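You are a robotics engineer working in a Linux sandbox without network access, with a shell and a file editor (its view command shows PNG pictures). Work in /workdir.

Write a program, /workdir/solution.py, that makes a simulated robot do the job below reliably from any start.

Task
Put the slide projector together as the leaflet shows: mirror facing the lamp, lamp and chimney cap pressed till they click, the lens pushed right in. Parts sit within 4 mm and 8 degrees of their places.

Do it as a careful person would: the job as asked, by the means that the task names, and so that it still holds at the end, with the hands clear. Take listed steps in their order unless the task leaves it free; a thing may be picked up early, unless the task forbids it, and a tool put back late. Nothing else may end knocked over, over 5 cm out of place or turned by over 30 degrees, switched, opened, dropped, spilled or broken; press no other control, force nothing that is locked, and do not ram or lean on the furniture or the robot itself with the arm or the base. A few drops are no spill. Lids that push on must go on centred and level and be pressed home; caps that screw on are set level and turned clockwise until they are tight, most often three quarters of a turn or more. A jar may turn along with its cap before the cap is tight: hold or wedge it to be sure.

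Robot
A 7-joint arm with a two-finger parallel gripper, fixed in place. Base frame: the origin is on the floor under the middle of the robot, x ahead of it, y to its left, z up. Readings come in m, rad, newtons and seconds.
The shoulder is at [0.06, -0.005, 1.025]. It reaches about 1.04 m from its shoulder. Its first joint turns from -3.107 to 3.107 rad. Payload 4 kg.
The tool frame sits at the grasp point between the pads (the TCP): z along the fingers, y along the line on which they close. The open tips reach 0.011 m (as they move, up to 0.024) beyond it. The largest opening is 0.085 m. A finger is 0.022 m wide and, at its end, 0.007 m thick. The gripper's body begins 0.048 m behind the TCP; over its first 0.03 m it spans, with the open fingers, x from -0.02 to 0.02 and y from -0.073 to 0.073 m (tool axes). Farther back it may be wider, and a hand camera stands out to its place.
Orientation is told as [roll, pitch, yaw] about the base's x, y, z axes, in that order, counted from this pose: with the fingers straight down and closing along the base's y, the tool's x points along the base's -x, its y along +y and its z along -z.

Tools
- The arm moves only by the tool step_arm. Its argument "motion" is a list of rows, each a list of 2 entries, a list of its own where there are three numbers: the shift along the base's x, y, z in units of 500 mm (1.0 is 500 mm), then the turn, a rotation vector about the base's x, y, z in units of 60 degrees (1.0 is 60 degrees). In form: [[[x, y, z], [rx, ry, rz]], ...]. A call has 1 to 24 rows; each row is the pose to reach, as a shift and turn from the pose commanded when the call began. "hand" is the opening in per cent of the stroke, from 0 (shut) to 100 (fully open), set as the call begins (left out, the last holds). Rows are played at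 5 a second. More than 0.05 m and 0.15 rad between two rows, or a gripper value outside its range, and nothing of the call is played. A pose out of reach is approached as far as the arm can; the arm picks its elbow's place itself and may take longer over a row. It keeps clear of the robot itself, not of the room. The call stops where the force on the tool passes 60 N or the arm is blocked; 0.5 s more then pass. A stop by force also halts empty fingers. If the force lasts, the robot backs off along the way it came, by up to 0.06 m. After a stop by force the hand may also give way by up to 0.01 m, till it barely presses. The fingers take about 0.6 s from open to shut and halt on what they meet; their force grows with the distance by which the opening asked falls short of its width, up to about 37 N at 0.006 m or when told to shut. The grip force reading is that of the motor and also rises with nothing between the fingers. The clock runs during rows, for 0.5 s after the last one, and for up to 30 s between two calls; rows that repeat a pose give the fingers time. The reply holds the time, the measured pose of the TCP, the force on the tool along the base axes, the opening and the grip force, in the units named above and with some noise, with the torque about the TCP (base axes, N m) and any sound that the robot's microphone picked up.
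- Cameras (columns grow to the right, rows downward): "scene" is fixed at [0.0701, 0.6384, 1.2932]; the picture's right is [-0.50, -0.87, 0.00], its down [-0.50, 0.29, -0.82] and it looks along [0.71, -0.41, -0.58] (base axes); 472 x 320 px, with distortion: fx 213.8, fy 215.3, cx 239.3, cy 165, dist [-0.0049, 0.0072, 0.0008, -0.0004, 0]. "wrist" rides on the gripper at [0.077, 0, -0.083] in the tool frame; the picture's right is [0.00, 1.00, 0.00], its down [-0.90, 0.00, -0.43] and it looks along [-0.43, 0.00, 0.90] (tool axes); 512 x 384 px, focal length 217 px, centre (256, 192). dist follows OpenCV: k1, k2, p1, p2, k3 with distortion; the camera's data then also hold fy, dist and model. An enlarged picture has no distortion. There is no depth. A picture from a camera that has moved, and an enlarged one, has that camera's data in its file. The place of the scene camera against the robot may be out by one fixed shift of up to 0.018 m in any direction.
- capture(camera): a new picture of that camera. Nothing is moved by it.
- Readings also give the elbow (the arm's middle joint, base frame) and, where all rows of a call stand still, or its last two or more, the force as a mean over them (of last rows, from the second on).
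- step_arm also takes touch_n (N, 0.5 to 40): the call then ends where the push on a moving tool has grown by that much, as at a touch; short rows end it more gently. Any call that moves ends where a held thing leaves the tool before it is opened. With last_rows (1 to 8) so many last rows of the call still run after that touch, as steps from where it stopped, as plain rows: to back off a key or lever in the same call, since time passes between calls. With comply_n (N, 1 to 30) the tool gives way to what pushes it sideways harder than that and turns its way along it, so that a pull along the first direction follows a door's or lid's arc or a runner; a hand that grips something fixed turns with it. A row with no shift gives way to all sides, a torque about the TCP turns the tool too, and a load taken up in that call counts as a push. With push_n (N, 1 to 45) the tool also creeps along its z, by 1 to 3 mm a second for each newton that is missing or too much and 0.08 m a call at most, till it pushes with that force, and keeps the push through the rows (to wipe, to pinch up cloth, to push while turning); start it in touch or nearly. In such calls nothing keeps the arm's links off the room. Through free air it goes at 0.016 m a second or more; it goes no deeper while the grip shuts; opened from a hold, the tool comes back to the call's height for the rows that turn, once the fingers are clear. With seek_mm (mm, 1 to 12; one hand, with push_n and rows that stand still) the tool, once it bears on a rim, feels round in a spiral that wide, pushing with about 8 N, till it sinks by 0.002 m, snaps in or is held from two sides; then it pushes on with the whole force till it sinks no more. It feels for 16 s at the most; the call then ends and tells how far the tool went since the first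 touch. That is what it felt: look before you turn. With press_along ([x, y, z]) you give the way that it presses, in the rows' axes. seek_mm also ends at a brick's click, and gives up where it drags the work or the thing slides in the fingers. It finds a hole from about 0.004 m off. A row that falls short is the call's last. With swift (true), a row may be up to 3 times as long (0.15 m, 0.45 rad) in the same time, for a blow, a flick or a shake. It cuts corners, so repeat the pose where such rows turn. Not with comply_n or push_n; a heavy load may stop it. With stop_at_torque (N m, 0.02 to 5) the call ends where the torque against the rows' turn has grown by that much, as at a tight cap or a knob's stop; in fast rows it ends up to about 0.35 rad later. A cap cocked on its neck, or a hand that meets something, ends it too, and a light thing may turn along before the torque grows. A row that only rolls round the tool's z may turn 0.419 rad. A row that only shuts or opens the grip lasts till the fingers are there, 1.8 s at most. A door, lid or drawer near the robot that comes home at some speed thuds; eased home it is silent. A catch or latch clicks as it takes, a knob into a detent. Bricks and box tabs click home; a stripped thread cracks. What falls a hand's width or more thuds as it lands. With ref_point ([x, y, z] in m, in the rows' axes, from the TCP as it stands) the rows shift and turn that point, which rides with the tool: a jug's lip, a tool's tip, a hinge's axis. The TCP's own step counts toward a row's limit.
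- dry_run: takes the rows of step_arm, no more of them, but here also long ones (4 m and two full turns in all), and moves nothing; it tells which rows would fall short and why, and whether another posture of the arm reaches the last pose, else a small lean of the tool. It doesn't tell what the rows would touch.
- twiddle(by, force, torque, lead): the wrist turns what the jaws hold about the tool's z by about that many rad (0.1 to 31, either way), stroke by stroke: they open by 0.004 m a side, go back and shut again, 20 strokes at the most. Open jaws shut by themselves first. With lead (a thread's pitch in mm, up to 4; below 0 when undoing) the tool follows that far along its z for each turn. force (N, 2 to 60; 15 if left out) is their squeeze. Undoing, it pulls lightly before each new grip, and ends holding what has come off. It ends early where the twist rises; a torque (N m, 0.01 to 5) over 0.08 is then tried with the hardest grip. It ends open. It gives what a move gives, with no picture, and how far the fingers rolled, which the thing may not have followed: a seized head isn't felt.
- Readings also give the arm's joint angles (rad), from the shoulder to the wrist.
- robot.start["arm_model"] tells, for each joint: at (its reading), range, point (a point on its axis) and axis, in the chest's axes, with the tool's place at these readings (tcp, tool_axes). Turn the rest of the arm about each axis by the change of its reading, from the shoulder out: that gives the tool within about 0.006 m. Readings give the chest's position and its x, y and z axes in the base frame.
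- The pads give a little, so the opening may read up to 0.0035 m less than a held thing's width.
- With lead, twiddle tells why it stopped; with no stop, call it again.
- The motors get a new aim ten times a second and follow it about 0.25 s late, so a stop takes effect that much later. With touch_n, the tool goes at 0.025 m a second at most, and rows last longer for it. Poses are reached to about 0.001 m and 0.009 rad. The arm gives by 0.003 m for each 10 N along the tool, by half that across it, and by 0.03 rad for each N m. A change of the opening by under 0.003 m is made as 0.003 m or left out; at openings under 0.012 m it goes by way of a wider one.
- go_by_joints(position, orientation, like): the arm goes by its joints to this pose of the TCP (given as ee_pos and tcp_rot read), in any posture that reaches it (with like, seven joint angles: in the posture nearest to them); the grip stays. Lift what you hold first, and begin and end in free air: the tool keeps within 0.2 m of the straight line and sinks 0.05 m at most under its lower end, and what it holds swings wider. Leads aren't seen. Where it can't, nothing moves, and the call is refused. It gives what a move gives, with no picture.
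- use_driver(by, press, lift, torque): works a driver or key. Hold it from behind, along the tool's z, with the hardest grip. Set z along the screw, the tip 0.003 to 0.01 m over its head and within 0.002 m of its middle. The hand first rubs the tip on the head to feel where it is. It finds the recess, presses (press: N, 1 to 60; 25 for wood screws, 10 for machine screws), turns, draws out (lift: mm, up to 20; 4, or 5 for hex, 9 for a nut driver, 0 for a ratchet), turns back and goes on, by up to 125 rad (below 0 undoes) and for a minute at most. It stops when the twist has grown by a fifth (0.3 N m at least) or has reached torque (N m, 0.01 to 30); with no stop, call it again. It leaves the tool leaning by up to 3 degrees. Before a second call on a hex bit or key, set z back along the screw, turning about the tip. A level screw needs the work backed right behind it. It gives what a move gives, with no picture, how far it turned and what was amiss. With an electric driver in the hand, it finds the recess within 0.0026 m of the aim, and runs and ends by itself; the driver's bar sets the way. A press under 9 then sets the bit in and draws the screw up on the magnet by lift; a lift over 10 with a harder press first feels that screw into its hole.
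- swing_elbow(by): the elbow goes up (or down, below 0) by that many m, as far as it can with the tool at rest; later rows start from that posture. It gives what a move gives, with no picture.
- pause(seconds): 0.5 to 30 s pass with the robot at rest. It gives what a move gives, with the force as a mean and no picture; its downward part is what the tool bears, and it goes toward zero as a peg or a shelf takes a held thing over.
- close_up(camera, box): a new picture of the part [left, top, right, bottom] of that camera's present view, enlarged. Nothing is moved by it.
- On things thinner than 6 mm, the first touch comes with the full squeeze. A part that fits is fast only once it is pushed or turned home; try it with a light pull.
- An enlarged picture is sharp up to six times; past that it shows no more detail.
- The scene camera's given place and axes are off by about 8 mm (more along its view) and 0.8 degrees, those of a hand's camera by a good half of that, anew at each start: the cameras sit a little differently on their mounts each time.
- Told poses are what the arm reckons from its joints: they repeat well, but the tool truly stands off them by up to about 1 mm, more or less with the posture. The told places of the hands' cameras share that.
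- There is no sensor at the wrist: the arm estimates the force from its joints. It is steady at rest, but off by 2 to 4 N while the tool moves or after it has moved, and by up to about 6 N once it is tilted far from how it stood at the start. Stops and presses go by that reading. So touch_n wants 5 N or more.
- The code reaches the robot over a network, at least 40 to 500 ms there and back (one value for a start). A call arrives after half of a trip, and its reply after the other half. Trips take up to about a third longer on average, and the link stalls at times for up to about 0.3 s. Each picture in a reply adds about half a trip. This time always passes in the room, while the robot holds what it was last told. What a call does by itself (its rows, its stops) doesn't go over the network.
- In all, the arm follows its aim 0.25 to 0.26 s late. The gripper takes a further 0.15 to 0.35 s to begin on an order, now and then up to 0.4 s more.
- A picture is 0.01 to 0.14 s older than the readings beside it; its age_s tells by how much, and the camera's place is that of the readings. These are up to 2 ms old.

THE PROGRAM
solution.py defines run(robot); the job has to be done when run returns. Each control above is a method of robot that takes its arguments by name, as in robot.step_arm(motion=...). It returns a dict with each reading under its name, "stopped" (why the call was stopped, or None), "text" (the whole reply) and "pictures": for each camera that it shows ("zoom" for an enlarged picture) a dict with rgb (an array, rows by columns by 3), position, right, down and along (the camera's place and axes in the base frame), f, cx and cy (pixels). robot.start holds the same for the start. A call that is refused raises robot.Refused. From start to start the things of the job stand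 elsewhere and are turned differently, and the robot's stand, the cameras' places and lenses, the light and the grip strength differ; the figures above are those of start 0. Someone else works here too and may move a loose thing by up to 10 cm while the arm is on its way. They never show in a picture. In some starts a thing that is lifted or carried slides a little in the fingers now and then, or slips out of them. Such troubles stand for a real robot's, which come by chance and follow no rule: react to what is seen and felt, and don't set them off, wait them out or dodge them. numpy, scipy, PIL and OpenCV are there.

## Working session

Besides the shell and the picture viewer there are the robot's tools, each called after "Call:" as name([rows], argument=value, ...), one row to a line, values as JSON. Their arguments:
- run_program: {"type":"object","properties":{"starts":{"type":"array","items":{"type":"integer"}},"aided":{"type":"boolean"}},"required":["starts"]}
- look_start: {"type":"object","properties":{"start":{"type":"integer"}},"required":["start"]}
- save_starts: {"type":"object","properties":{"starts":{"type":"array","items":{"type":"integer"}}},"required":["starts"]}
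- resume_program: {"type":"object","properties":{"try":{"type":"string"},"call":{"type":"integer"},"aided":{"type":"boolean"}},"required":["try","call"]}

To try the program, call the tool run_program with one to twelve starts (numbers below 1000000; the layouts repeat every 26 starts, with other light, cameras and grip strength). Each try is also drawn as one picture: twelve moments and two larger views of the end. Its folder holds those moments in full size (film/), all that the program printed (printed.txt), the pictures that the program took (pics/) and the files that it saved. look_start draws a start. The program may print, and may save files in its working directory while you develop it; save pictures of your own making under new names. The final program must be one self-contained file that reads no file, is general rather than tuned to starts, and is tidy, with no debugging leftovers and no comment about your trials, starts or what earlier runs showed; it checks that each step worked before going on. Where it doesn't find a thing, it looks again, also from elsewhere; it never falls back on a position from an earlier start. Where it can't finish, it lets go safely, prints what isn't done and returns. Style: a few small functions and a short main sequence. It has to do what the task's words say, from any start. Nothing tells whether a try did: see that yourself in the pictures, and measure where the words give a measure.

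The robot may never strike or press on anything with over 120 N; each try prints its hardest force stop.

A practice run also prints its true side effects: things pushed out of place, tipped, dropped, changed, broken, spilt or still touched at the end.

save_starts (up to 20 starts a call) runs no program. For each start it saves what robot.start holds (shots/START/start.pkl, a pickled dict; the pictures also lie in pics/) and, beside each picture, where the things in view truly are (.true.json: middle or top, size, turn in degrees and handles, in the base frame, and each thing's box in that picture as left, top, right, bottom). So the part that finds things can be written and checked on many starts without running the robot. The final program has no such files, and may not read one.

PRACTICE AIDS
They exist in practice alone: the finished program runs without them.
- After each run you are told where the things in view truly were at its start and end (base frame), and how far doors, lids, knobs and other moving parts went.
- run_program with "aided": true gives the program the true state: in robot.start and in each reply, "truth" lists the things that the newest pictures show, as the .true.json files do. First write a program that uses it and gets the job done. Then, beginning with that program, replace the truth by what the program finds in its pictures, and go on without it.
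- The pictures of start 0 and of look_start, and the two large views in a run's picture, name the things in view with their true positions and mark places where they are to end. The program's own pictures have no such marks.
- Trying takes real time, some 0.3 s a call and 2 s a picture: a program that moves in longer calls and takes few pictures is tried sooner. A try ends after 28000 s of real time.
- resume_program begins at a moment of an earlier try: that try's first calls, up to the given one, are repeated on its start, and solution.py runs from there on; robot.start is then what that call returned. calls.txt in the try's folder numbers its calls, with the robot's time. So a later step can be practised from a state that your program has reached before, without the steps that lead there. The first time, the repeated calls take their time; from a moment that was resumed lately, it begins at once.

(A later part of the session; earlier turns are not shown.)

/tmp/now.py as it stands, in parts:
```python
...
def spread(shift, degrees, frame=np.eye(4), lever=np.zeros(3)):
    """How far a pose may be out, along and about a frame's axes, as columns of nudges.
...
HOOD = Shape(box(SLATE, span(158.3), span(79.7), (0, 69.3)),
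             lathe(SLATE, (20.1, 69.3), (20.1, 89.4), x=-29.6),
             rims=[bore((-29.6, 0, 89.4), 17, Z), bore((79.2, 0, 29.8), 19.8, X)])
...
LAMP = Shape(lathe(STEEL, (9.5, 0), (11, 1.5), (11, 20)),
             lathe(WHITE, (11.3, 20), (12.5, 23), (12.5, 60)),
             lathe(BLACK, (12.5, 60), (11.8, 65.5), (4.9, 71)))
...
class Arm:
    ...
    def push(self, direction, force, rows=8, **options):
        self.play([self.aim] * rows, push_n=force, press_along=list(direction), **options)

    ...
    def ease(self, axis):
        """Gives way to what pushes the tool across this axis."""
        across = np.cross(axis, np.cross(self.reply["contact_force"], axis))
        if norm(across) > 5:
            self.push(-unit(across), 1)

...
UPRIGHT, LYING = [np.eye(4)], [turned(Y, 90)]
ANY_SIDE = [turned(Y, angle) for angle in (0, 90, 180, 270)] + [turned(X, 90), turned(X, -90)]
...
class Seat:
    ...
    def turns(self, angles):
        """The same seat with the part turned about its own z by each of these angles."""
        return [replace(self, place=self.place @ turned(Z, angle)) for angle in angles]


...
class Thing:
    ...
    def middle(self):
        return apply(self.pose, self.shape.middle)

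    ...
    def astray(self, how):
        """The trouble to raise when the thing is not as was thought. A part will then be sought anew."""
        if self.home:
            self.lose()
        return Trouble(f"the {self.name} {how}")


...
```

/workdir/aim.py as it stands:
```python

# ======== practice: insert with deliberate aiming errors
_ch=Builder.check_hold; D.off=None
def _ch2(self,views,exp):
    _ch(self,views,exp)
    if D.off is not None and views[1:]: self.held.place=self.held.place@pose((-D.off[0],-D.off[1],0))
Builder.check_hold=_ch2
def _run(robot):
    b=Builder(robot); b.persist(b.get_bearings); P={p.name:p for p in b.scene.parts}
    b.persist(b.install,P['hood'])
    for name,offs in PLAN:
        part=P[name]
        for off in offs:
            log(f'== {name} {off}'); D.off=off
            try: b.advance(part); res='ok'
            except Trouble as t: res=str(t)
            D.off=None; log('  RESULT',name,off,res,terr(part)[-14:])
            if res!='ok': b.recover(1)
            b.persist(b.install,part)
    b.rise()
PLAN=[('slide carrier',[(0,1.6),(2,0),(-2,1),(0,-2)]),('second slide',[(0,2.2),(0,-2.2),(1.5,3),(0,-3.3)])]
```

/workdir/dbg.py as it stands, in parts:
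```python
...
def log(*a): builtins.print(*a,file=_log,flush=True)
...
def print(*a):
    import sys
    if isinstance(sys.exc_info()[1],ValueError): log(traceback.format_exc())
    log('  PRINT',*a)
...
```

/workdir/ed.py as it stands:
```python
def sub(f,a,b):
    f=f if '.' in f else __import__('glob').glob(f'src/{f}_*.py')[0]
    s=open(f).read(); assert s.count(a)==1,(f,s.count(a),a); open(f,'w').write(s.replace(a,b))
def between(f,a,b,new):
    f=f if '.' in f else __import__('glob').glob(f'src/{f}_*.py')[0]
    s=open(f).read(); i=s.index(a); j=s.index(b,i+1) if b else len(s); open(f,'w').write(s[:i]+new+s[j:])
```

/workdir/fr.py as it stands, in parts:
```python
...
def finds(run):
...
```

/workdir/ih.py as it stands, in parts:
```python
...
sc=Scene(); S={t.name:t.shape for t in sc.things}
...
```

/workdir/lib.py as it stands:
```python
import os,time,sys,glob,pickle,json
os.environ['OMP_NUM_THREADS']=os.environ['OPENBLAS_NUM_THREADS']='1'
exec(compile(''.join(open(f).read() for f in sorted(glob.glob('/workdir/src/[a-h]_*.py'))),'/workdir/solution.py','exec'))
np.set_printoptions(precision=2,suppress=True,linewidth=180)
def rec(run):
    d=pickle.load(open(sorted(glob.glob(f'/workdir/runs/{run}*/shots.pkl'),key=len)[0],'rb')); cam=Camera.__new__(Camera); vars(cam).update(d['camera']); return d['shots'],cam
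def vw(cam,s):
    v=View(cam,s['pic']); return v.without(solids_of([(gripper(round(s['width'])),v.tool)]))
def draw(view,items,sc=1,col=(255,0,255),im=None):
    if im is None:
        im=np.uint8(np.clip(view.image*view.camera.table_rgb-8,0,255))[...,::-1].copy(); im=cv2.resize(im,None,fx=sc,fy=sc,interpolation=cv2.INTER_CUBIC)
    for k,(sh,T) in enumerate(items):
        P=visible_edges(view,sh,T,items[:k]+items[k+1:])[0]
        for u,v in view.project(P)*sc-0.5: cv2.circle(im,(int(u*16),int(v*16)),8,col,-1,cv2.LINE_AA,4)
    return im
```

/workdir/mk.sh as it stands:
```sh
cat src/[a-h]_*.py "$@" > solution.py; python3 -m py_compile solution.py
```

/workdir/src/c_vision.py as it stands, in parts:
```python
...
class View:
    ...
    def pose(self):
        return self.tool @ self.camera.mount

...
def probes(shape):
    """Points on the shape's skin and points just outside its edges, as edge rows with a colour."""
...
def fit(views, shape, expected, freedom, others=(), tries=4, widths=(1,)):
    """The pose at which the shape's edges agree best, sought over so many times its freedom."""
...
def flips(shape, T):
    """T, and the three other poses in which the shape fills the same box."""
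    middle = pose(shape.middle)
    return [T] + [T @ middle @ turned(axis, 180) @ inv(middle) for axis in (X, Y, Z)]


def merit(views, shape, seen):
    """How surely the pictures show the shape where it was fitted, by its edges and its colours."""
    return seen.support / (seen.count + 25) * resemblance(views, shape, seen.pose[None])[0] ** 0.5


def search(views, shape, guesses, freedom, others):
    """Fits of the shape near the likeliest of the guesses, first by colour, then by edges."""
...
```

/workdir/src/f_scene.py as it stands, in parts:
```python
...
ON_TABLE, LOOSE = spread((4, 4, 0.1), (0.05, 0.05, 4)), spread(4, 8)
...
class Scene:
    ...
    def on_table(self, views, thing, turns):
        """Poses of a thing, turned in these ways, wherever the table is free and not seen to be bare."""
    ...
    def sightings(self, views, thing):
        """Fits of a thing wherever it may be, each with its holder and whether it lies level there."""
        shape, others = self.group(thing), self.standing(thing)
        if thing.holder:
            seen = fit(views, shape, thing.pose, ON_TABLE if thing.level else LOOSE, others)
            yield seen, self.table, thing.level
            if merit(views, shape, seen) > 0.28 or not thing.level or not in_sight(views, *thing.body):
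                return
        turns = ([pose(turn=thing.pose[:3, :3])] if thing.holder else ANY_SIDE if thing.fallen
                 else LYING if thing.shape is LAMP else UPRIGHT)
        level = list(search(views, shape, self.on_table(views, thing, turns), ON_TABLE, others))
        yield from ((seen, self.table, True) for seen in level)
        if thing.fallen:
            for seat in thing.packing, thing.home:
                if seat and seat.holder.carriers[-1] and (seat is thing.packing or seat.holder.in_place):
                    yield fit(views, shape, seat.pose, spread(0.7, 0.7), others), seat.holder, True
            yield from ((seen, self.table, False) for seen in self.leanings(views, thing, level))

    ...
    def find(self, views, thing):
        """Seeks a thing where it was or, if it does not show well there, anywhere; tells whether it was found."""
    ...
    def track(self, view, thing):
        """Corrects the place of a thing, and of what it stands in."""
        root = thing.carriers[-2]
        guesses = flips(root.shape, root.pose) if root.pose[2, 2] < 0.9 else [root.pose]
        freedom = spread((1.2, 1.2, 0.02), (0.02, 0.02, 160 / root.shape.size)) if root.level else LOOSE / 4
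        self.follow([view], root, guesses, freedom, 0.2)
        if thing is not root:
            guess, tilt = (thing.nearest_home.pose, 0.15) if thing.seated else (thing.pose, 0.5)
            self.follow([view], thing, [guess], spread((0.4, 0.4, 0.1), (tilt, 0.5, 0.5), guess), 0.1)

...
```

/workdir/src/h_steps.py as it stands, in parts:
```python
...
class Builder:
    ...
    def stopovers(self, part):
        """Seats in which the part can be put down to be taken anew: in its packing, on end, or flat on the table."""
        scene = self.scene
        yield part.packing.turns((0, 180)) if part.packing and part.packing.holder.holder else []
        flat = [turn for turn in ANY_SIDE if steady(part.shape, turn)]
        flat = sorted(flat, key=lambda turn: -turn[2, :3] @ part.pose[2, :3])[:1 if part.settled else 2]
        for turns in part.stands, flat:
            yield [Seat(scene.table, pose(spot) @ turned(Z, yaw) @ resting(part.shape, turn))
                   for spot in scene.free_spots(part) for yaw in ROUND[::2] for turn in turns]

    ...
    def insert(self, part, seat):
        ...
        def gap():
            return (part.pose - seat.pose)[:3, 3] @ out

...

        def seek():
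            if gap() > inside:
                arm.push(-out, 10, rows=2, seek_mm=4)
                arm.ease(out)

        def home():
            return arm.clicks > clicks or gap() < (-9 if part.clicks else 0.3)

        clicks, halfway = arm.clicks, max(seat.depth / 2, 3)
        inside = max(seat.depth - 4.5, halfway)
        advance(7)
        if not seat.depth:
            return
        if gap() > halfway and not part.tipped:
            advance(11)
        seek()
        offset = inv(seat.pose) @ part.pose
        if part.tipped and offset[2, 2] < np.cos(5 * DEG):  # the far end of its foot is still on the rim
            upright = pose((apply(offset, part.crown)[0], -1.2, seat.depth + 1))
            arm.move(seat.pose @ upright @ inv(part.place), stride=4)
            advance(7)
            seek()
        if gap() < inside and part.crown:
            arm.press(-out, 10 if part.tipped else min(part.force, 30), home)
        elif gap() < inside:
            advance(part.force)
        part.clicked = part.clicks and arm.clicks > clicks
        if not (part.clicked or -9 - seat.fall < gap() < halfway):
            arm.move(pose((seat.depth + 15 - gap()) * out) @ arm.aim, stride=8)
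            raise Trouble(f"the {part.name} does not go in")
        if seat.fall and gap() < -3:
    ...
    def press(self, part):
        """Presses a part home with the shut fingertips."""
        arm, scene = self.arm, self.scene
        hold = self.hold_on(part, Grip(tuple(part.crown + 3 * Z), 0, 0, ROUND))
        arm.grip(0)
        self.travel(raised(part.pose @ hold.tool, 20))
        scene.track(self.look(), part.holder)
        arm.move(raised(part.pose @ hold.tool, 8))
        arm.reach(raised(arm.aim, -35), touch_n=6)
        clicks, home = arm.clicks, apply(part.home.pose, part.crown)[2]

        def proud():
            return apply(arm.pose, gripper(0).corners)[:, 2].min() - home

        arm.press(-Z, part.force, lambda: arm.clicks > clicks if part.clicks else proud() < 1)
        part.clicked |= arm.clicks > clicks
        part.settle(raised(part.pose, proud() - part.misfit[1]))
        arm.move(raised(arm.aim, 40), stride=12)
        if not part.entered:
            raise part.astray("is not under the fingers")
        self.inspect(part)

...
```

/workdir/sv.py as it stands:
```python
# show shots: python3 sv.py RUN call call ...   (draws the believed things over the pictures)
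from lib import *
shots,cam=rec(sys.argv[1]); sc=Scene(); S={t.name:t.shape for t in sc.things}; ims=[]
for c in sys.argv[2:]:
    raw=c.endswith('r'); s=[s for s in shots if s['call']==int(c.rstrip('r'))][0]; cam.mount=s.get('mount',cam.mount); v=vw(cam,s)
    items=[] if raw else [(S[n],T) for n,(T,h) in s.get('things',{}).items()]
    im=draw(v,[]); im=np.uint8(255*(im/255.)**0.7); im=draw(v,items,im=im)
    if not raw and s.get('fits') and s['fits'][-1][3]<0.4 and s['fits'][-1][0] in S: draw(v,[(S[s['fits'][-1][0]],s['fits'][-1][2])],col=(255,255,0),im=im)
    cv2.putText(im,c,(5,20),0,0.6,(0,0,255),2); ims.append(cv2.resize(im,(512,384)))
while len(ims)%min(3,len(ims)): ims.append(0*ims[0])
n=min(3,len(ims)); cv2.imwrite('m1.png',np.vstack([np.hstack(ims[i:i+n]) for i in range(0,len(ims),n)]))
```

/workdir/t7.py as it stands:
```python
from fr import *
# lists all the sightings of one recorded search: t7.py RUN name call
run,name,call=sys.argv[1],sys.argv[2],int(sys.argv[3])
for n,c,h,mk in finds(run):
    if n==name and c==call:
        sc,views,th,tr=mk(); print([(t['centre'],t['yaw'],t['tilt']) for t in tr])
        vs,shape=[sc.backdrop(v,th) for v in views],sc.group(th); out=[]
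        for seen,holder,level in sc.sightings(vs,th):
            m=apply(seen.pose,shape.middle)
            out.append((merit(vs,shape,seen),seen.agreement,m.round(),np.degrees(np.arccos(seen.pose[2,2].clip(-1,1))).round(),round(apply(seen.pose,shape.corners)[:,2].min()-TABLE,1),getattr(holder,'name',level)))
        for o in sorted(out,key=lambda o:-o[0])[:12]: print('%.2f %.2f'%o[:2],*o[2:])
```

```bash
cd /workdir && python3 t7.py 047_start5 hood 38; python3 t7.py 047_start5 hood 56; sed -n 1,60p runs/047_start5/log.txt | grep -v '^  #' | cut -c1-200; python3 sv.py 047_start5 32 34 36 38
```

```text
[([0.661, 0.325, 0.785], 2.0, 0)]
0.35 0.48 [662. 325. 784.] 0.0 -0.4 True
0.35 0.48 [662. 325. 784.] 0.0 -0.3 True
0.35 0.47 [662. 325. 785.] 0.0 -0.2 True
0.27 0.40 [655. 325. 784.] 0.0 -0.4 True
0.24 0.33 [662. 326. 785.] 3.0 -3.7 False
0.22 0.32 [662. 318. 771.] 85.0 -13.1 False
0.22 0.34 [662. 318. 771.] 85.0 -13.2 False
0.19 0.29 [625. 324. 785.] 0.0 -0.1 True
0.18 0.25 [662. 328. 784.] 9.0 -11.0 False
0.16 0.22 [661. 327. 789.] 7.0 -1.1 False
0.16 0.21 [660. 321. 794.] 12.0 0.5 False
0.15 0.20 [660. 326. 791.] 6.0 -1.2 False
[([0.661, 0.325, 0.785], 2.0, 0)]
0.36 0.53 [661. 325. 784.] 0.0 -0.3 True
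0.31 0.42 [661. 325. 785.] 0.0 -0.2 True
0.30 0.41 [661. 325. 785.] 0.0 -0.3 True
0.26 0.38 [661. 323. 788.] 5.0 -1.7 False
0.23 0.34 [662. 328. 783.] 9.0 -12.9 False
0.21 0.28 [661. 323. 788.] 5.0 -0.9 False
0.20 0.27 [662. 329. 781.] 8.0 -9.9 False
0.18 0.24 [662. 328. 784.] 9.0 -12.7 False
0.17 0.23 [661. 322. 789.] 9.0 -2.9 False
0.16 0.26 [623. 324. 785.] 0.0 -0.1 True
0.16 0.21 [661. 328. 785.] 8.0 -7.7 False
0.15 0.20 [661. 322. 789.] 10.0 -3.1 False
   survey
   /survey 
    find leaflet 1 True 0.41 level  2.5s
    find base 1 True 0.40 level err [-1.3  2.6  0.3] yaw 0.6 tilt 0.1/0 3.0s
      fit 0.68 [ 0.2  0.1  0.   0.  -0.  -0. ] 971 base
    seen base err [ 0.3 -0.2  0.4] yaw 0.3 tilt 0.1/0 0.6s
      fit 0.68 [-0.3  0.2  0.   0.  -0.   0.1] 765 base
    seen base err [0.  0.  0.4] yaw 0.3 tilt 0.1/0 0.6s
      fit 0.65 [-0.2 -0.2 -0.   0.  -0.  -0. ] 983 base
    seen base err [-0.2 -0.2  0.4] yaw 0.3 tilt 0.1/0 0.6s
    find base 0 True 0.50 level err [ 0.1 -0.4  0.4] yaw 0.3 tilt 0.1/0 0.7s
    find leaflet 0 True 0.59 level  0.3s
    find slide block 1 True 0.34 level err [-0.1 -0.3 -4.5] yaw -0.3 tilt 0.1/0 3.5s
    find optics block 1 True 0.39 level err [ 1.5  0.4 -0.2] yaw -0.0 tilt 0.0/0 2.3s
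    find hood 1 True 0.44 level err [ 1.5 -0.1 -0.7] yaw -0.0 tilt 0.1/0 2.3s
    find lamp 1 True 0.39 level err [ 0.8 -0.7 -0.3] yaw 37.4 tilt 89.9/90 4.3s
    find chimney cap 1 True 0.57 level err [ 0.  -0.3  0.2] yaw -124.9 tilt 0.1/0 2.7s
   mount [-3.6  4.7  8.2 -4.4  2.3  1.2] [591.2 -12.5 739.9]
== hood  (76s real)
   plan hood True (40, 0.5, array([ 0. ,  0.3, -1. ]), 'base', np.float64(0.64)) 0.2s
   pick
      fit 0.58 [ 0.1  0.5 -0.  -0.  -0.   0.2] 258 optics block
    seen optics block err [ 1.6  0.9 -0.2] yaw 0.1 tilt 0.0/0 0.3s
      fit 0.42 [ 0.3  2.1 -0.  -0.  -0.   0.4] 200 lamp
      fit 0.35 [-8.4  5.5 -0.   0.   0.   0.8] 195 lamp
      fit 0.35 [-8.4  5.3 -0.  -0.  -0.   1. ] 197 lamp
      fit 0.42 [ 0.3  2.1 -0.  -0.  -0.   0.4] 200 lamp
    seen lamp err [ 1.   1.2 -0.3] yaw 36.9 tilt 89.9/90 1.0s
      fit 0.14 [ 1.2  1.4 -0.  -0.   0.   2.6] 292 hood
  !! TROUBLE the hood is not where it was
  PRINT Trouble: the hood is not where it was
   recover
   survey
```

```bash
cd /workdir && sed -i "s/getattr(holder,'name',level)))/getattr(holder,'name',level),'yaw',round(np.degrees(np.arctan2(seen.pose[1,0],seen.pose[0,0])))))/" t7.py && python3 t7.py 047_start5 hood 38; python3 t7.py 047_start5 hood 56
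```

```text
[([0.661, 0.325, 0.785], 2.0, 0)]
0.35 0.48 [662. 325. 784.] 0.0 -0.4 True yaw -178
0.35 0.48 [662. 325. 784.] 0.0 -0.3 True yaw -178
0.35 0.47 [662. 325. 785.] 0.0 -0.2 True yaw -178
0.27 0.40 [655. 325. 784.] 0.0 -0.4 True yaw 2
0.24 0.33 [662. 326. 785.] 3.0 -3.7 False yaw -178
0.22 0.32 [662. 318. 771.] 85.0 -13.1 False yaw -178
0.22 0.34 [662. 318. 771.] 85.0 -13.2 False yaw 2
0.19 0.29 [625. 324. 785.] 0.0 -0.1 True yaw 2
0.18 0.25 [662. 328. 784.] 9.0 -11.0 False yaw -179
0.16 0.22 [661. 327. 789.] 7.0 -1.1 False yaw -178
0.16 0.21 [660. 321. 794.] 12.0 0.5 False yaw -179
0.15 0.20 [660. 326. 791.] 6.0 -1.2 False yaw -177
[([0.661, 0.325, 0.785], 2.0, 0)]
0.36 0.53 [661. 325. 784.] 0.0 -0.3 True yaw 2
0.31 0.42 [661. 325. 785.] 0.0 -0.2 True yaw -178
0.30 0.41 [661. 325. 785.] 0.0 -0.3 True yaw -178
0.26 0.38 [661. 323. 788.] 5.0 -1.7 False yaw 1
0.23 0.34 [662. 328. 783.] 9.0 -12.9 False yaw 1
0.21 0.28 [661. 323. 788.] 5.0 -0.9 False yaw -179
0.20 0.27 [662. 329. 781.] 8.0 -9.9 False yaw -178
0.18 0.24 [662. 328. 784.] 9.0 -12.7 False yaw -179
0.17 0.23 [661. 322. 789.] 9.0 -2.9 False yaw -179
0.16 0.26 [623. 324. 785.] 0.0 -0.1 True yaw 2
0.16 0.21 [661. 328. 785.] 8.0 -7.7 False yaw -177
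0.15 0.20 [661. 322. 789.] 10.0 -3.1 False yaw -179
```

View /workdir/m1.png

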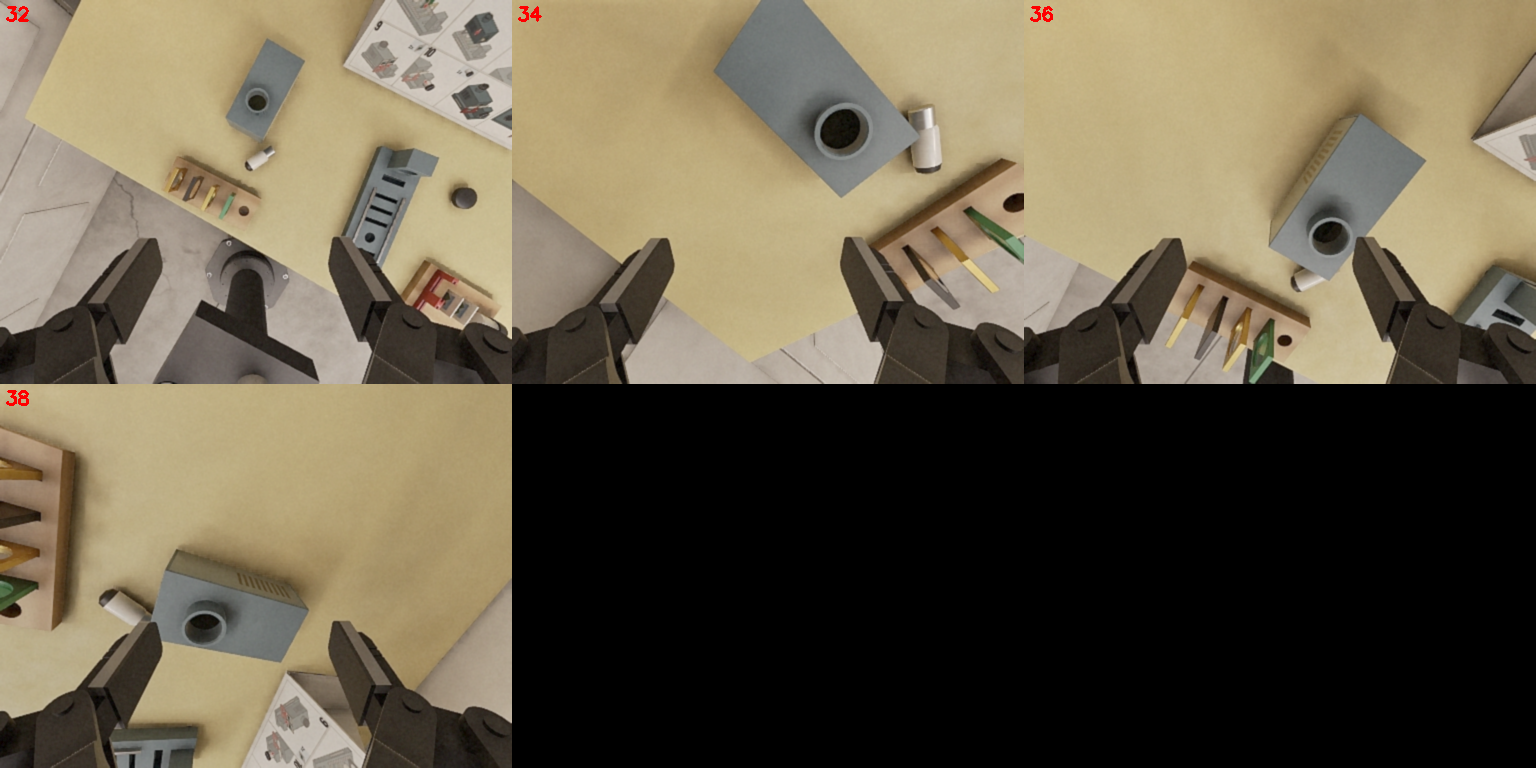

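```bash
cd /workdir && cat > e33.py <<'EOF'
from ed import *
between('f','''        turns = ([pose(turn=thing.pose[:3, :3])] if thing.holder''','''        yield from ((seen, self.table, True) for seen in level)''',
'''        usual = [pose(turn=thing.pose[:3, :3])] if thing.holder else LYING if thing.shape is LAMP else UPRIGHT
        level = [seen for turns in [usual] + [ANY_SIDE] * thing.fallen
                 for seen in search(views, shape, self.on_table(views, thing, turns), ON_TABLE, others)]
        if level and thing.home:
            best = max(level, key=lambda seen: merit(views, shape, seen))
            level += [fit(views, shape, T, ON_TABLE, others, 2, (0.5, 1.5)) for T in flips(shape, best.pose)
                      if thing.fallen or T[2, 2] > -0.5]
''')
sub('f','''        guesses = flips(root.shape, root.pose) if root.pose[2, 2] < 0.9 else [root.pose]''',
'''        guesses = flips(root.shape, root.pose) if root.pose[2, 2] < 0.9 or root.shape is HOOD else [root.pose]''')
EOF
python3 e33.py; cat lib.py | head -20; cat > t8.py <<'EOF'
from fr import *
# repeats one recorded search with other random numbers: t8.py RUN name call n
run,name,call=sys.argv[1],sys.argv[2],int(sys.argv[3])
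for n,c,h,mk in finds(run):
    if n==name and c==call:
        for k in range(int(sys.argv[4])):
            lib.probes.cache_clear(); sc,views,th,tr=mk(); t0=time.time(); _m=lib.merit; log=[]
            def mm(v,sh,s): r=_m(v,sh,s); log.append(r); return r
            lib.merit=mm; r=sc.find(views,th); lib.merit=_m
            print(r,'%.2f'%log[-1],th.middle.round(),round(np.degrees(np.arctan2(th.pose[1,0],th.pose[0,0]))),round(th.pose[2,2],2),[(t['centre'],t['yaw'],t['tilt']) for t in tr],'%.0fs'%(time.time()-t0),flush=True)
EOF
python3 t8.py 047_start5 hood 38 5 & python3 t8.py 047_start5 hood 56 5; wait
```

```text
import os,time,sys,glob,pickle,json
os.environ['OMP_NUM_THREADS']=os.environ['OPENBLAS_NUM_THREADS']='1'
exec(compile(''.join(open(f).read() for f in sorted(glob.glob('/workdir/src/[a-h]_*.py'))),'/workdir/solution.py','exec'))
np.set_printoptions(precision=2,suppress=True,linewidth=180)
def rec(run):
    d=pickle.load(open(sorted(glob.glob(f'/workdir/runs/{run}*/shots.pkl'),key=len)[0],'rb')); cam=Camera.__new__(Camera); vars(cam).update(d['camera']); return d['shots'],cam
def vw(cam,s):
    v=View(cam,s['pic']); return v.without(solids_of([(gripper(round(s['width'])),v.tool)]))
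def draw(view,items,sc=1,col=(255,0,255),im=None):
    if im is None:
        im=np.uint8(np.clip(view.image*view.camera.table_rgb-8,0,255))[...,::-1].copy(); im=cv2.resize(im,None,fx=sc,fy=sc,interpolation=cv2.INTER_CUBIC)
    for k,(sh,T) in enumerate(items):
        P=visible_edges(view,sh,T,items[:k]+items[k+1:])[0]
        for u,v in view.project(P)*sc-0.5: cv2.circle(im,(int(u*16),int(v*16)),8,col,-1,cv2.LINE_AA,4)
    return im
True 0.39 [661. 325. 785.] 2 1.0 [([0.661, 0.325, 0.785], 2.0, 0)] 25s
True 0.36 [661. 325. 784.] 2 1.0 [([0.661, 0.325, 0.785], 2.0, 0)] 26s
True 0.38 [661. 325. 785.] 2 1.0 [([0.661, 0.325, 0.785], 2.0, 0)] 25s
True 0.36 [662. 325. 784.] 2 1.0 [([0.661, 0.325, 0.785], 2.0, 0)] 26s
True 0.37 [662. 325. 785.] 2 1.0 [([0.661, 0.325, 0.785], 2.0, 0)] 24s
True 0.34 [662. 325. 785.] 2 1.0 [([0.661, 0.325, 0.785], 2.0, 0)] 24s
True 0.37 [662. 325. 785.] 2 1.0 [([0.661, 0.325, 0.785], 2.0, 0)] 22s
True 0.35 [661. 325. 785.] 2 1.0 [([0.661, 0.325, 0.785], 2.0, 0)] 23s
True 0.39 [662. 325. 785.] 2 1.0 [([0.661, 0.325, 0.785], 2.0, 0)] 24s
True 0.37 [661. 325. 784.] 2 1.0 [([0.661, 0.325, 0.785], 2.0, 0)] 23s
```

```bash
cd /workdir && ls runs | grep -E '^04[0-7]' | tr '\n' ' '; grep -n 'RESULT' runs/047_*/log.txt | cut -c1-150
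```

```text
040_start105 040_start108 040_start110 040_start126 040_start127 040_start86 040_start87 040_start88 040_start91 040_start95 040_start96 040_start97 041_start131 041_start136 041_start138 041_start139 041_start140 041_start147 041_start148 041_start149 041_start152 041_start153 042_start140 042_start148 042_start154 042_start155 042_start156 042_start158 042_start159 042_start160 042_start161 042_start163 043_start13 043_start15 043_start20 043_start24 043_start4 043_start7 044_start154 044_start164 044_start167 044_start168 044_start169 044_start170 044_start171 044_start172 044_start176 044_start177 045_start1 045_start14 045_start17 045_start20 045_start5 045_start9 046_start169 046_start172 046_start177 046_start178 046_start179 046_start180 046_start181 046_start182 046_start183 046_start184 047_start13 047_start16 047_start24 047_start5 runs/047_start13/log.txt:159:  RESULT slide carrier (0, 1.6) the slide carrier sits askew 
runs/047_start13/log.txt:325:  RESULT slide carrier (2, 0) the slide carrier sits askew 
runs/047_start13/log.txt:473:  RESULT slide carrier (-2, 1) the slide carrier does not go in .0 tilt 0.1/11
runs/047_start13/log.txt:658:  RESULT slide carrier (0, -2) ok 0.2 tilt 0.3/0
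runs/047_start13/log.txt:717:  RESULT second slide (0, 2.2) the second slide does not go in 1.2 tilt 0.3/0
runs/047_start13/log.txt:814:  RESULT second slide (0, -2.2) the second slide is not between the fingers 
runs/047_start13/log.txt:871:  RESULT second slide (1.5, 3) the second slide is not between the fingers 
runs/047_start13/log.txt:928:  RESULT second slide (0, -3.3) the second slide is not between the fingers 
runs/047_start16/log.txt:156:  RESULT slide carrier (0, 1.6) ok 0.2 tilt 0.1/0
runs/047_start16/log.txt:223:  RESULT slide carrier (2, 0) ok 0.6 tilt 0.4/0
runs/047_start16/log.txt:291:  RESULT slide carrier (-2, 1) ok 0.1 tilt 0.2/0
runs/047_start16/log.txt:350:  RESULT slide carrier (0, -2) ok 0.1 tilt 0.5/0
runs/047_start16/log.txt:416:  RESULT second slide (0, 2.2) ok 0.3 tilt 0.9/0
runs/047_start16/log.txt:442:  RESULT second slide (0, -2.2) the second slide is not between the fingers 
runs/047_start16/log.txt:500:  RESULT second slide (1.5, 3) the second slide is not between the fingers 
runs/047_start16/log.txt:558:  RESULT second slide (0, -3.3) the second slide is not between the fingers 
runs/047_start24/log.txt:159:  RESULT slide carrier (0, 1.6) ok 0.1 tilt 0.4/0
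runs/047_start24/log.txt:217:  RESULT slide carrier (2, 0) ok 0.1 tilt 0.2/0
runs/047_start24/log.txt:273:  RESULT slide carrier (-2, 1) ok 0.4 tilt 0.6/0
runs/047_start24/log.txt:329:  RESULT slide carrier (0, -2) ok 0.4 tilt 0.6/0
runs/047_start24/log.txt:397:  RESULT second slide (0, 2.2) ok 0.3 tilt 0.1/0
runs/047_start24/log.txt:424:  RESULT second slide (0, -2.2) the second slide is not between the fingers 
runs/047_start24/log.txt:486:  RESULT second slide (1.5, 3) the second slide is not between the fingers 
runs/047_start24/log.txt:546:  RESULT second slide (0, -3.3) the second slide is not between the fingers 
runs/047_start5/log.txt:237:  RESULT slide carrier (0, 1.6) the slide carrier sits askew 
runs/047_start5/log.txt:383:  RESULT slide carrier (2, 0) ok 0.2 tilt 0.2/0
runs/047_start5/log.txt:453:  RESULT slide carrier (-2, 1) the slide carrier sits askew 
runs/047_start5/log.txt:788:  RESULT slide carrier (0, -2) ok 0.3 tilt 0.1/0
runs/047_start5/log.txt:856:  RESULT second slide (0, 2.2) ok 0.0 tilt 0.8/0
runs/047_start5/log.txt:884:  RESULT second slide (0, -2.2) the second slide is not between the fingers 
runs/047_start5/log.txt:942:  RESULT second slide (1.5, 3) the second slide is not between the fingers 
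runs/047_start5/log.txt:1000:  RESULT second slide (0, -3.3) the second slide is not between the fingers 
```

```bash
cd /workdir && awk 'NR>=169 && NR<=420' runs/047_start5/log.txt | grep -v 'fit \|find \| pic' | sed 's/ J \[[^]]*\]//' | cut -c1-200 | grep -A16 '^   insert' | head -120
```

```text
   insert
  #89 244.9s 2 touch_n=7 [665.9 -59.7 804.8] [  0.   1. -79.] F [ 0.6  0.1 -0.3] w 11.9 stopped in row 1: the force on the tool changed by as much as was asked; the commanded pose now lies on the row'
  #90 248.9s 2 push_n=10 seek_mm=4 [667.9 -61.5 789.6] [  0.   7. -78.] F [ 0.5 -0.5  0.7] w 11.9 the tool went since the first touch: [0.0011, -0.0022, -0.0126] stopped in row 2: it sank and bears ag
  #91 251.7s 11 [667.7 -61.5 808.3] [ -0.   1. -79.] F [ 1.1  1.1 -1.5] w 11.9
  #92 253.4s 2 touch_n=7 [667.8 -61.9 790.8] [ -0.   1. -79.] F [ 2.2 -0.5  2.1] w 11.9
   /insert [ 2.9 -0.6  0.6]
  #93 254.9s 2 hand=30.4 [667.2 -61.  788.8] [ -0.   1. -79.] F [ 0.7  0.5 -0.4] w 25.9
  #94 256.5s 5 [667.9 -60.9 830. ] [ -0.   1. -79.] F [ 0.   0.2 -1.6] w 25.9
   /put 
   inspect
    seen base err [-0.3  0.3  0.4] yaw 0.2 tilt 0.1/0 0.4s
    seen slide carrier err [-0.7  1.4 -0.1] yaw -0.4 tilt 13.1/12 0.4s
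  #96 261.5s 14 [651.3 -45.6 915.2] [   1.    5. -171.] F [ 1.3  0.2 -0.2] w 25.9
  #97 264.9s 14 [634.9 -29.9 932.5] [-10.   2.  97.] F [ 1.5 -0.1 -0.7] w 25.9
  #99 268.3s 11 [634.8 -30.5 932.2] [  0.  10. 177.] F [ 0.6  0.5 -0.5] w 25.9
  #101 271.6s 11 [635.  -30.4 932.6] [  10.    2. -103.] F [ 1.   0.3 -0.5] w 25.9
    seen slide carrier err [-0.1  0.4 -0.3] yaw -0.4 tilt 11.7/12 1.4s
--
   insert
  #135 360.5s 2 touch_n=7 [666.5 -61.5 792.1] [  0.  -0. -80.] F [1.3 0.7 2.4] w 11.9
   /insert [ 0.7 -0.2  0.2]
  #136 361.9s 2 hand=30.4 [666.  -61.4 790.9] [  0.  -0. -80.] F [ 1.4  0.5 -0.3] w 25.9
  #137 363.6s 5 [666.  -61.5 830.9] [  0.  -0. -80.] F [ 1.9 -0.1 -0.5] w 25.9
   /put 
   inspect
    seen base err [-0.5  0.1  0.4] yaw 0.2 tilt 0.1/0 0.5s
    seen slide carrier err [-0.2  0.5 -0.8] yaw 0.3 tilt 0.2/0 0.5s
   /inspect 
  INSTALLED slide carrier [ 0.3 -0.5  0.2] False
== slide carrier (2, 0)
   plan slide carrier True (12, 0.0, array([ 0.,  0., -1.]), 'base', np.float64(0.0)) 0.0s
  #139 368.7s 14 [666.8 -60.7 896.7] [   0.   -0. -173.] F [ 1.3 -0.8 -1.6] w 25.9
  #140 371.9s 13 [666.  -61.1 896.5] [ -0.   0. 100.] F [ 1.6 -0.1 -1.7] w 25.9
    seen base err [-0.  -0.1  0.4] yaw 0.2 tilt 0.1/0 0.5s
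    seen chimney cap err [ 0.3 -0.   0.2] yaw -125.3 tilt 0.1/0 0.1s
--
   insert
  #153 396.5s 2 touch_n=7 [670.3 -59.6 807.1] [  0.  -0. 101.] F [0.8 1.  0.1] w 11.9 stopped in row 1: the force on the tool changed by as much as was asked; the commanded pose now lies on the row's 
  #154 402.7s 2 push_n=10 seek_mm=4 [666.5 -63.2 791.7] [  0.  -1. 100.] F [1.1 1.7 1.3] w 11.9 the tool went since the first touch: [-0.0036, -0.0029, -0.015] stopped in row 2: it sank and bears agai
   /insert [ 4.2 -0.1  0.7]
  #155 404.2s 2 hand=30.4 [666.5 -63.3 791.6] [  0.  -1. 100.] F [1.3 1.  1.3] w 25.9
  #156 405.9s 5 [666.3 -63.1 831.3] [  0.  -1. 100.] F [ 1.3  0.2 -1.7] w 25.9
   /put 
   inspect
    seen base err [-0.2 -0.7  0.4] yaw 0.3 tilt 0.1/0 0.4s
    seen slide carrier err [ 0.3 -0.5 -0.3] yaw 0.2 tilt 0.2/0 0.5s
   /inspect 
  RESULT slide carrier (2, 0) ok 0.2 tilt 0.2/0
== slide carrier  (455s real)
  INSTALLED slide carrier [0.1 0.  0.1] False
== slide carrier (-2, 1)
   plan slide carrier True (12, 0.0, array([ 0.,  0., -1.]), 'base', np.float64(0.0)) 0.0s
  #158 408.6s 3 [666.  -62.2 897.5] [ -1.   0. 100.] F [ 0.3 -0.1  0.5] w 25.9
```

```bash
cd /workdir && f(){ sed -n "$2p" runs/$1/log.txt | sed 's/ J \[[^]]*\]//; s/stopped in row.*//' | cut -c1-170 | awk '/^   insert/{p=1} /\/inspect|TROUBLE/{if(p)print; p=0} p||/hold|plan|RESULT/' | grep -v 'fit \| pic\|seen base'; }; f 047_start5 '385,730'
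```

```text
   plan slide carrier True (12, 0.0, array([ 0.,  0., -1.]), 'base', np.float64(0.0)) 0.0s
    hold slide carrier slid [-0.9  1.2 -0.3] err [ 1.  -0.4  0.2] -0.1] yaw 0.0 tilt 0.6/0
    hold slide carrier slid [-0.1  0.7 -0.4] err [ 0.1 -0.   0. ] 0. ] yaw -0.0 tilt 0.8/0
   insert
  #171 433.7s 2 touch_n=7 [666.7 -61.8 799.7] [  0.  -1. 100.] F [ 0.9  1.2 -1.4] w 11.9 
  #172 435.9s 8 push_n=10 [667.5 -62.6 790.5] [ -0.  -1. 100.] F [ 0.2 -0.9 10.1] w 11.9
   /insert [ 2.9 -1.1  1.4]
  #173 437.8s 2 hand=30.4 [667.3 -62.7 790.5] [ -0.  -1. 100.] F [ 1.5 -0.4  0.2] w 25.9
  #174 439.5s 5 [666.3 -61.  824.1] [  0.  -1. 100.] F [ 1.6 -0.2 -0.6] w 25.9
   /put 
   inspect
    seen slide carrier err [0.1 0.8 0.2] yaw 0.4 tilt 13.5/12 0.4s
  #176 442.6s 6 [635.2 -30.1 933. ] [-10.   2.  97.] F [ 1.3 -0.2  0. ] w 25.9
  #178 445.9s 11 [635.1 -30.3 933.2] [  0.  10. 177.] F [ 1.4  0.9 -0.6] w 25.9
  #180 449.2s 11 [634.9 -30.3 933. ] [  10.    2. -103.] F [ 2.6  0.8 -0.1] w 25.9
    seen slide carrier err [ 0.3 -0.4 -1. ] yaw 0.3 tilt 11.4/12 1.4s
   /inspect 
  RESULT slide carrier (-2, 1) the slide carrier sits askew 
   plan slide carrier True (12, 1.025, array([-0. , -0.5, -0.9]), 'slide block', np.float64(2.98)) 2.0s
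    hold slide carrier slid [-0.1  0.4 -0.3] err [-0.8  0.   0.2] .6] yaw 179.8 tilt 0.4/0
    hold slide carrier slid [-0.5  0.3 -0.1] err [-0.3  0.2 -0.2] . ] yaw 179.8 tilt 0.3/0
   insert
  #216 545.8s 2 touch_n=7 [ 482.2 -201.4  832.7] [ 0. 30. -0.] F [ 1.  -1.   0.6] w 11.9 
  #217 563.0s 2 push_n=10 seek_mm=4 [ 482.6 -201.3  832.6] [ 0. 30. -0.] F [-1.5  0.9  8.7] w 11.9 the tool went since the first touch: [0.0002, 0.0001, -0.0001]
  #218 564.3s 3 [ 482.8 -202.2  844.3] [ 0. 30. -0.] F [-0.1 -1.9 -1. ] w 11.9
  !! TROUBLE the slide carrier does not go in
   plan slide carrier True (11.9, 0, array([-0. , -0.5, -0.9]), 'slide block', np.float64(1.17)) 0.1s
    hold slide carrier slid [ 0.2  0.6 -0.6] err [-0.9 -0.5  1.6] .8] yaw 179.8 tilt 0.4/0
    hold slide carrier slid [ 0.3  0.2 -0.6] err [-0.3 -0.1  0.7] .7] yaw 179.8 tilt 0.4/1
   insert
  #237 606.4s 2 touch_n=7 [ 482.3 -201.8  832.6] [-0. 30. -0.] F [ 0.9 -1.   1.2] w 11.9 
  #238 623.7s 2 push_n=10 seek_mm=4 [ 482.7 -202.2  832.5] [ 0. 30. -1.] F [ 0.5 -1.6  7.1] w 11.9 the tool went since the first touch: [0.0003, -0.0003, 0.0]
  #239 625.0s 3 [ 482.2 -202.5  844. ] [ 0. 30. -0.] F [ 0.4 -1.4 -1.1] w 11.9
  !! TROUBLE the slide carrier does not go in
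   plan slide carrier True (11.9, 0, array([-0. , -0.5, -0.9]), 'slide block', np.float64(1.47)) 0.1s
    hold slide carrier slid [ 0.3 -0.  -0.2] err [-0.7  0.   0.5] .7] yaw 179.9 tilt 0.3/0
    hold slide carrier slid [ 0.5  0.1 -1. ] err [-0.5 -0.   1. ] .1] yaw 179.9 tilt 0.1/0
   insert
  #258 667.1s 2 touch_n=7 [ 482.6 -201.6  832.5] [-0. 30. -0.] F [ 0.1 -1.5  0. ] w 11.9 
  #259 684.4s 2 push_n=10 seek_mm=4 [ 482.9 -201.5  832.5] [ 0. 30.  0.] F [0.4 0.3 8.5] w 11.9 the tool went since the first touch: [0.0001, 0.0001, 0.0]
  #260 685.7s 3 [ 482.7 -202.7  843.9] [-0. 30. -0.] F [-0.1 -1.6 -1.3] w 11.9
  !! TROUBLE the slide carrier does not go in
   plan slide carrier True (12, 0.0, array([ 0.,  0., -1.]), 'base', np.float64(0.22)) 0.0s
    hold slide carrier slid [-1.5  0.4 -0.7] err [0.5 0.2 0.5] -0.5] yaw 0.1 tilt 0.6/1
    hold slide carrier slid [-1.7  0.6 -1.3] err [0.7 0.  1. ] -1. ] yaw 0.1 tilt 0.1/0
   insert
  #301 792.5s 2 touch_n=7 [666.  -60.8 791.7] [  0.   0. -80.] F [ 1.7 -2.7  2.2] w 11.9
   /insert [ 1.  -0.3  0.2]
  #302 794.0s 2 hand=30.4 [665.5 -59.9 789.6] [  0.   0. -80.] F [ 1.  -1.3 -1.4] w 25.9
  #303 795.7s 5 [665.1 -59.8 829.7] [  0.   0. -80.] F [ 1.5 -1.1 -1.4] w 25.9
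   /put 
   inspect
    seen slide carrier err [-0.3  0.7 -0.5] yaw -0.2 tilt 0.2/0 0.4s
   /inspect 
```

```bash
cd /workdir && f(){ sed -n "$2p" runs/$1/log.txt | sed 's/ J \[[^]]*\]//; s/stopped in row.*//' | cut -c1-170 | awk '/^   insert/{p=1} /\/put|TROUBLE/{if(p)print; p=0} p||/hold|RESULT/' | grep -v 'fit \| pic\|seen base'; }; f 047_start13 '100,600'
```

```text
    hold slide carrier slid [-0.5 -0.2 -1.8] err [-0.1  0.2  0.6] -0.6] yaw 0.4 tilt 0.2/0
    hold slide carrier slid [-1.  -0.5 -0.6] err [ 0.5  0.4 -0.2]  0.2] yaw 0.3 tilt 0.1/0
   insert
  #50 131.4s 2 touch_n=7 [524.2  -4.  804.8] [ -0.   0. 178.] F [-0.5  2.6 -1.7] w 12.0 
  #51 135.1s 2 push_n=10 seek_mm=4 [521.2  -3.9 790.8] [ -0.   5. 178.] F [1.8 0.8 1.9] w 12.0 the tool went since the first touch: [-0.0025, -0.0002, -0.0097] 
  #52 137.4s 8 push_n=10 [521.4  -3.9 790.9] [ -0.   5. 178.] F [-0.6  0.8  9.2] w 12.0
   /insert [0.7 1.7 5. ]
  #53 139.4s 2 hand=30.5 [521.3  -3.9 790.8] [ -0.   4. 178.] F [1.9 0.7 1.3] w 26.0
  #54 141.1s 5 [521.4  -3.8 826.4] [ -0.   4. 178.] F [ 1.2  0.4 -1.6] w 26.0
   /put 
  RESULT slide carrier (0, 1.6) the slide carrier sits askew 
    hold slide carrier slid [-1.1 -1.  -0.8] err [-0.   0.9  0.3] -0.3] yaw 0.1 tilt 1.2/1
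    hold slide carrier slid [-1.5 -0.9 -1.3] err [ 1.4  0.5 -0.1] 0.1] yaw -0.1 tilt 0.4/0
   insert
  #93 250.0s 2 touch_n=7 [544.   -3.9 821.1] [  1.   0. 178.] F [1.9 1.2 1.8] w 12.0 
  #94 252.4s 8 push_n=10 [544.1  -3.9 821. ] [  1.   0. 178.] F [-1.   0.9  9. ] w 12.0
   /insert [0.2 1.  0.3]
  #95 254.4s 2 hand=18.8 [544.   -3.8 820.9] [  1.   0. 178.] F [0.8 1.7 1.4] w 16.1
  #96 256.1s 5 [544.4  -3.9 857.2] [  1.   0. 178.] F [ 0.4 -1.  -1.1] w 16.1
   /put 
    hold slide carrier slid [-1.  -0.7 -0.7] err [0.5 0.7 0.2] 0.2] yaw -0.0 tilt 0.5/0
    hold slide carrier slid [-0.2 -0.3 -1.2] err [-0.2  0.2  0.8] 0.8] yaw -0.1 tilt 0.3/0
   insert
  #111 285.9s 2 touch_n=7 [521.4  -4.4 804.8] [  0.  -0. 178.] F [-2.3  4.   1. ] w 12.0 
  #112 289.9s 2 push_n=10 seek_mm=4 [519.3  -3.8 790.5] [  0.   5. 178.] F [1.5 4.4 2.9] w 12.0 the tool went since the first touch: [-0.0029, -0.0001, -0.0112] 
  #113 292.1s 7 [520.5  -3.2 808.9] [  0.   0. 178.] F [ 0.4  1.8 -3.2] w 12.0
  #114 293.7s 2 touch_n=7 [520.5  -3.  795.6] [  0.   0. 178.] F [-0.4  2.  -1. ] w 12.0 
  #115 296.1s 8 push_n=10 [520.9  -3.  791.3] [  0.   1. 178.] F [-1.7  1.3  9.1] w 12.0
   /insert [ 2.  -0.4  0.9]
  #116 298.1s 2 hand=30.5 [520.9  -3.  791.2] [  0.   1. 178.] F [ 1.8  2.7 -1.2] w 26.0
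  #117 299.8s 5 [519.8  -2.7 825.4] [  0.   1. 178.] F [ 1.2  2.1 -2.5] w 26.0
   /put 
  RESULT slide carrier (2, 0) the slide carrier sits askew 
    hold slide carrier slid [-0.5 -0.6 -0.6] err [-0.6  0.8  0.2] -0.2] yaw 0.4 tilt 1.0/0
    hold slide carrier slid [-0.9 -0.4 -0.8] err [-0.5  0.5  0.6] -0.6] yaw 0.3 tilt 0.5/0
   insert
  #156 401.1s 2 touch_n=7 [545.4  -4.1 834.8] [  0.   0. 178.] F [ 0.5  2.2 -0.3] w 12.0 
  #157 405.5s 2 push_n=10 seek_mm=4 [543.2  -3.1 823.8] [  0.   5. 178.] F [1.3 2.8 2.2] w 12.0 the tool went since the first touch: [-0.003, 0.0011, -0.0103] 
  #158 407.9s 8 push_n=10 [543.6  -3.2 823.9] [  0.   5. 177.] F [-0.1  2.6  9.6] w 12.0
   /insert [2.  3.4 4.8]
  #159 409.9s 2 hand=18.8 [543.3  -3.1 823.9] [  0.   5. 178.] F [-0.1  1.3 -0.7] w 16.1
  #160 411.6s 5 [542.9  -3.2 859.9] [  0.   5. 177.] F [-1.1  1.8 -1.9] w 16.1
   /put 
    hold slide carrier slid [ 3.9 -0.4 -7. ] err [-4.6  0.5  3.4] 3.4] yaw 0.2 tilt 0.7/11
    hold slide carrier slid [ 3.8 -0.2 -7.2] err [-2.6  0.3  1.5] 1.5] yaw 0.0 tilt 1.0/11
   insert
  #175 440.9s 2 touch_n=7 [521.5  -0.3 800.6] [  0.  -1. 178.] F [-0.7  1.   0.5] w 12.0 
  #176 446.5s 2 push_n=10 seek_mm=4 [520.8   1.4 791.4] [ -0.   5. 176.] F [0.7 1.8 1.7] w 12.0 the tool went since the first touch: [-0.0024, 0.0015, -0.0084] 
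  #177 449.4s 11 [520.    0.7 804.2] [ -0.  -2. 177.] F [ 1.1  1.4 -1.7] w 12.0
  #178 450.9s 2 touch_n=7 [520.4   0.7 796.3] [ -0.  -2. 177.] F [-0.2  0.2  0.8] w 12.0 
  #179 453.3s 8 push_n=10 [520.6   0.5 795.8] [ -0.  -1. 178.] F [-3.3  1.6  9. ] w 12.0
  #180 454.8s 4 [520.1   0.2 813.9] [ -0.  -2. 177.] F [-0.6  1.  -1.8] w 12.0
  !! TROUBLE the slide carrier does not go in
  RESULT slide carrier (-2, 1) the slide carrier does not go in .0 tilt 0.1/11
    hold slide carrier slid [-1.4 -0.8  0.4] err [ 0.7  0.8 -0.1]  0.1] yaw 0.4 tilt 1.2/1
    hold slide carrier slid [-0.8 -0.3  0.1] err [0.5 0.1 0.2] -0.2] yaw 0.2 tilt 0.9/0
   insert
  #229 579.3s 2 touch_n=7 [543.9  -3.8 822.3] [  0.   1. 178.] F [-2.5  1.4  5.7] w 12.0
  #230 581.6s 8 push_n=10 [543.9  -3.8 822.2] [  0.   0. 178.] F [-2.5  0.8 10.2] w 12.0
   /insert [0.4 0.5 0.4]
  #231 583.8s 2 hand=18.8 [543.9  -3.8 822.1] [  0.   0. 178.] F [0.8 1.1 2.5] w 16.1
  #232 585.5s 5 [544.2  -3.2 858.4] [  0.   0. 178.] F [ 0.5  1.1 -1.4] w 16.1
   /put 
```

```bash
cd /workdir && sed -n 453,500p runs/047_start5/log.txt | grep 'find slide carrier\|seen slide carrier\|TROUBLE' | cut -c1-150; cat sk.py; python3 sk.py 'slide carrier' $(ls runs | grep -E '^0(36|39|4[01246])') | tail -30; grep -l 'carrier sits askew\|carrier does not go in' runs/0{36,39,40,41,42,44,46}*/log.txt
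```

```text
    find slide carrier 1 True 0.46 LOOSE err [ 0.4 -0.4 -1.1] yaw -179.7 tilt 11.6/12 22.2s
    seen slide carrier err [ 0.1 -0.2 -1.3] yaw -179.8 tilt 11.7/12 0.2s
# all seeks: part, shift (tool axes), turn (tool axes, deg), stop text, outcome
from lib import *
import re
def P(l):
    m=re.search(r'\[([^]]*)\] \[([^]]*)\] F',l); return pose(np.array(m[1].split(),float),Rotation.from_euler('xyz',np.array(m[2].split(),float),degrees=True).as_matrix())@DOWN
np.set_printoptions(precision=1)
for d in sorted(sum([glob.glob(f'runs/{r}_start*') for r in sys.argv[2:]],[])):
    L=open(d+'/log.txt').read().split('\n')
    for i,l in enumerate(L):
        if l.startswith('=='): part=l[3:].split('(')[0].strip()
        if 'seek_mm' in l and sys.argv[1] in part:
            A,B=P(L[i-1]),P(l); c=change(A,B); R=A[:3,:3]
            end=next(x for x in L[i:] if '/insert' in x or 'TROUBLE' in x)
            w=re.search(r' w ([\d.]+)',l)[1]
            print(d[5:].replace('_start',':'),part[:6],w,c[:3]@R,(c[3:]@R/DEG).round(),l.split('row')[-1][3:26],end.strip()[-22:].replace('/insert',''))
runs/040_start97/log.txt
runs/044_start169/log.txt
runs/046_start181/log.txt
```

```bash
cd /workdir && cat > e34.py <<'EOF'
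from ed import *
between('h','''        def seek():
            if gap() > inside:''','''        def home():''','')
between('h','''        seek()
        offset = inv(seat.pose) @ part.pose''','''        if gap() < inside and part.crown:''','''        if gap() > inside:
            arm.push(-out, 10, rows=2, seek_mm=4)
            arm.ease(out)
''')
sub('h','''            if not part.entered:
                raise part.astray("sits askew")''','''            if not (part.entered or part.tipped and part.at_home):
                raise part.astray("sits askew")''')
sub('h','''        yield part.packing.turns((0, 180)) if part.packing and part.packing.holder.holder else []
''','''        if part.packing and part.packing.holder.holder:
            yield [part.packing] if part.tipped else part.packing.turns((0, 180))
''')
sub('f','''                    yield fit(views, shape, seat.pose, spread(0.7, 0.7), others), seat.holder, True
''','''                    for T in (np.eye(4), *thing.tipped):
                        yield fit(views, shape, seat.pose @ T, spread(0.7, 0.7), others), seat.holder, True
''')
EOF
python3 e34.py; sed -n '/def insert/,/def hold_on/p' src/h_steps.py; sed -i "s/^PLAN=.*/PLAN=[('slide carrier',[(0,1.6),(2,1),(-2,1),(0,2.5),(0,-2)])]/" aim.py; sh mk.sh dbg.py aim.py
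```

```text
    def insert(self, part, seat):
        """Pushes the held part into the seat, feeling for the way in if it lands on the rim."""
        arm, out = self.arm, seat.out

        def gap():
            return (part.pose - seat.pose)[:3, 3] @ out

        def advance(force):
            arm.reach(pose(-(gap() + 2) * out) @ arm.aim, touch_n=force)

        def home():
            return arm.clicks > clicks or gap() < (-9 if part.clicks else 0.3)

        clicks, halfway = arm.clicks, max(seat.depth / 2, 3)
        inside = max(seat.depth - 4.5, halfway)
        advance(7)
        if not seat.depth:
            return
        if gap() > halfway and not part.tipped:
            advance(11)
        if gap() > inside:
            arm.push(-out, 10, rows=2, seek_mm=4)
            arm.ease(out)
        if gap() < inside and part.crown:
            arm.press(-out, 10 if part.tipped else min(part.force, 30), home)
        elif gap() < inside:
            advance(part.force)
        part.clicked = part.clicks and arm.clicks > clicks
        if not (part.clicked or -9 - seat.fall < gap() < halfway):
            arm.move(pose((seat.depth + 15 - gap()) * out) @ arm.aim, stride=8)
            raise Trouble(f"the {part.name} does not go in")
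        if seat.fall and gap() < -3:
            arm.move(pose(-gap() * out) @ arm.aim, stride=4)

    def hold_on(self, thing, grip):
```

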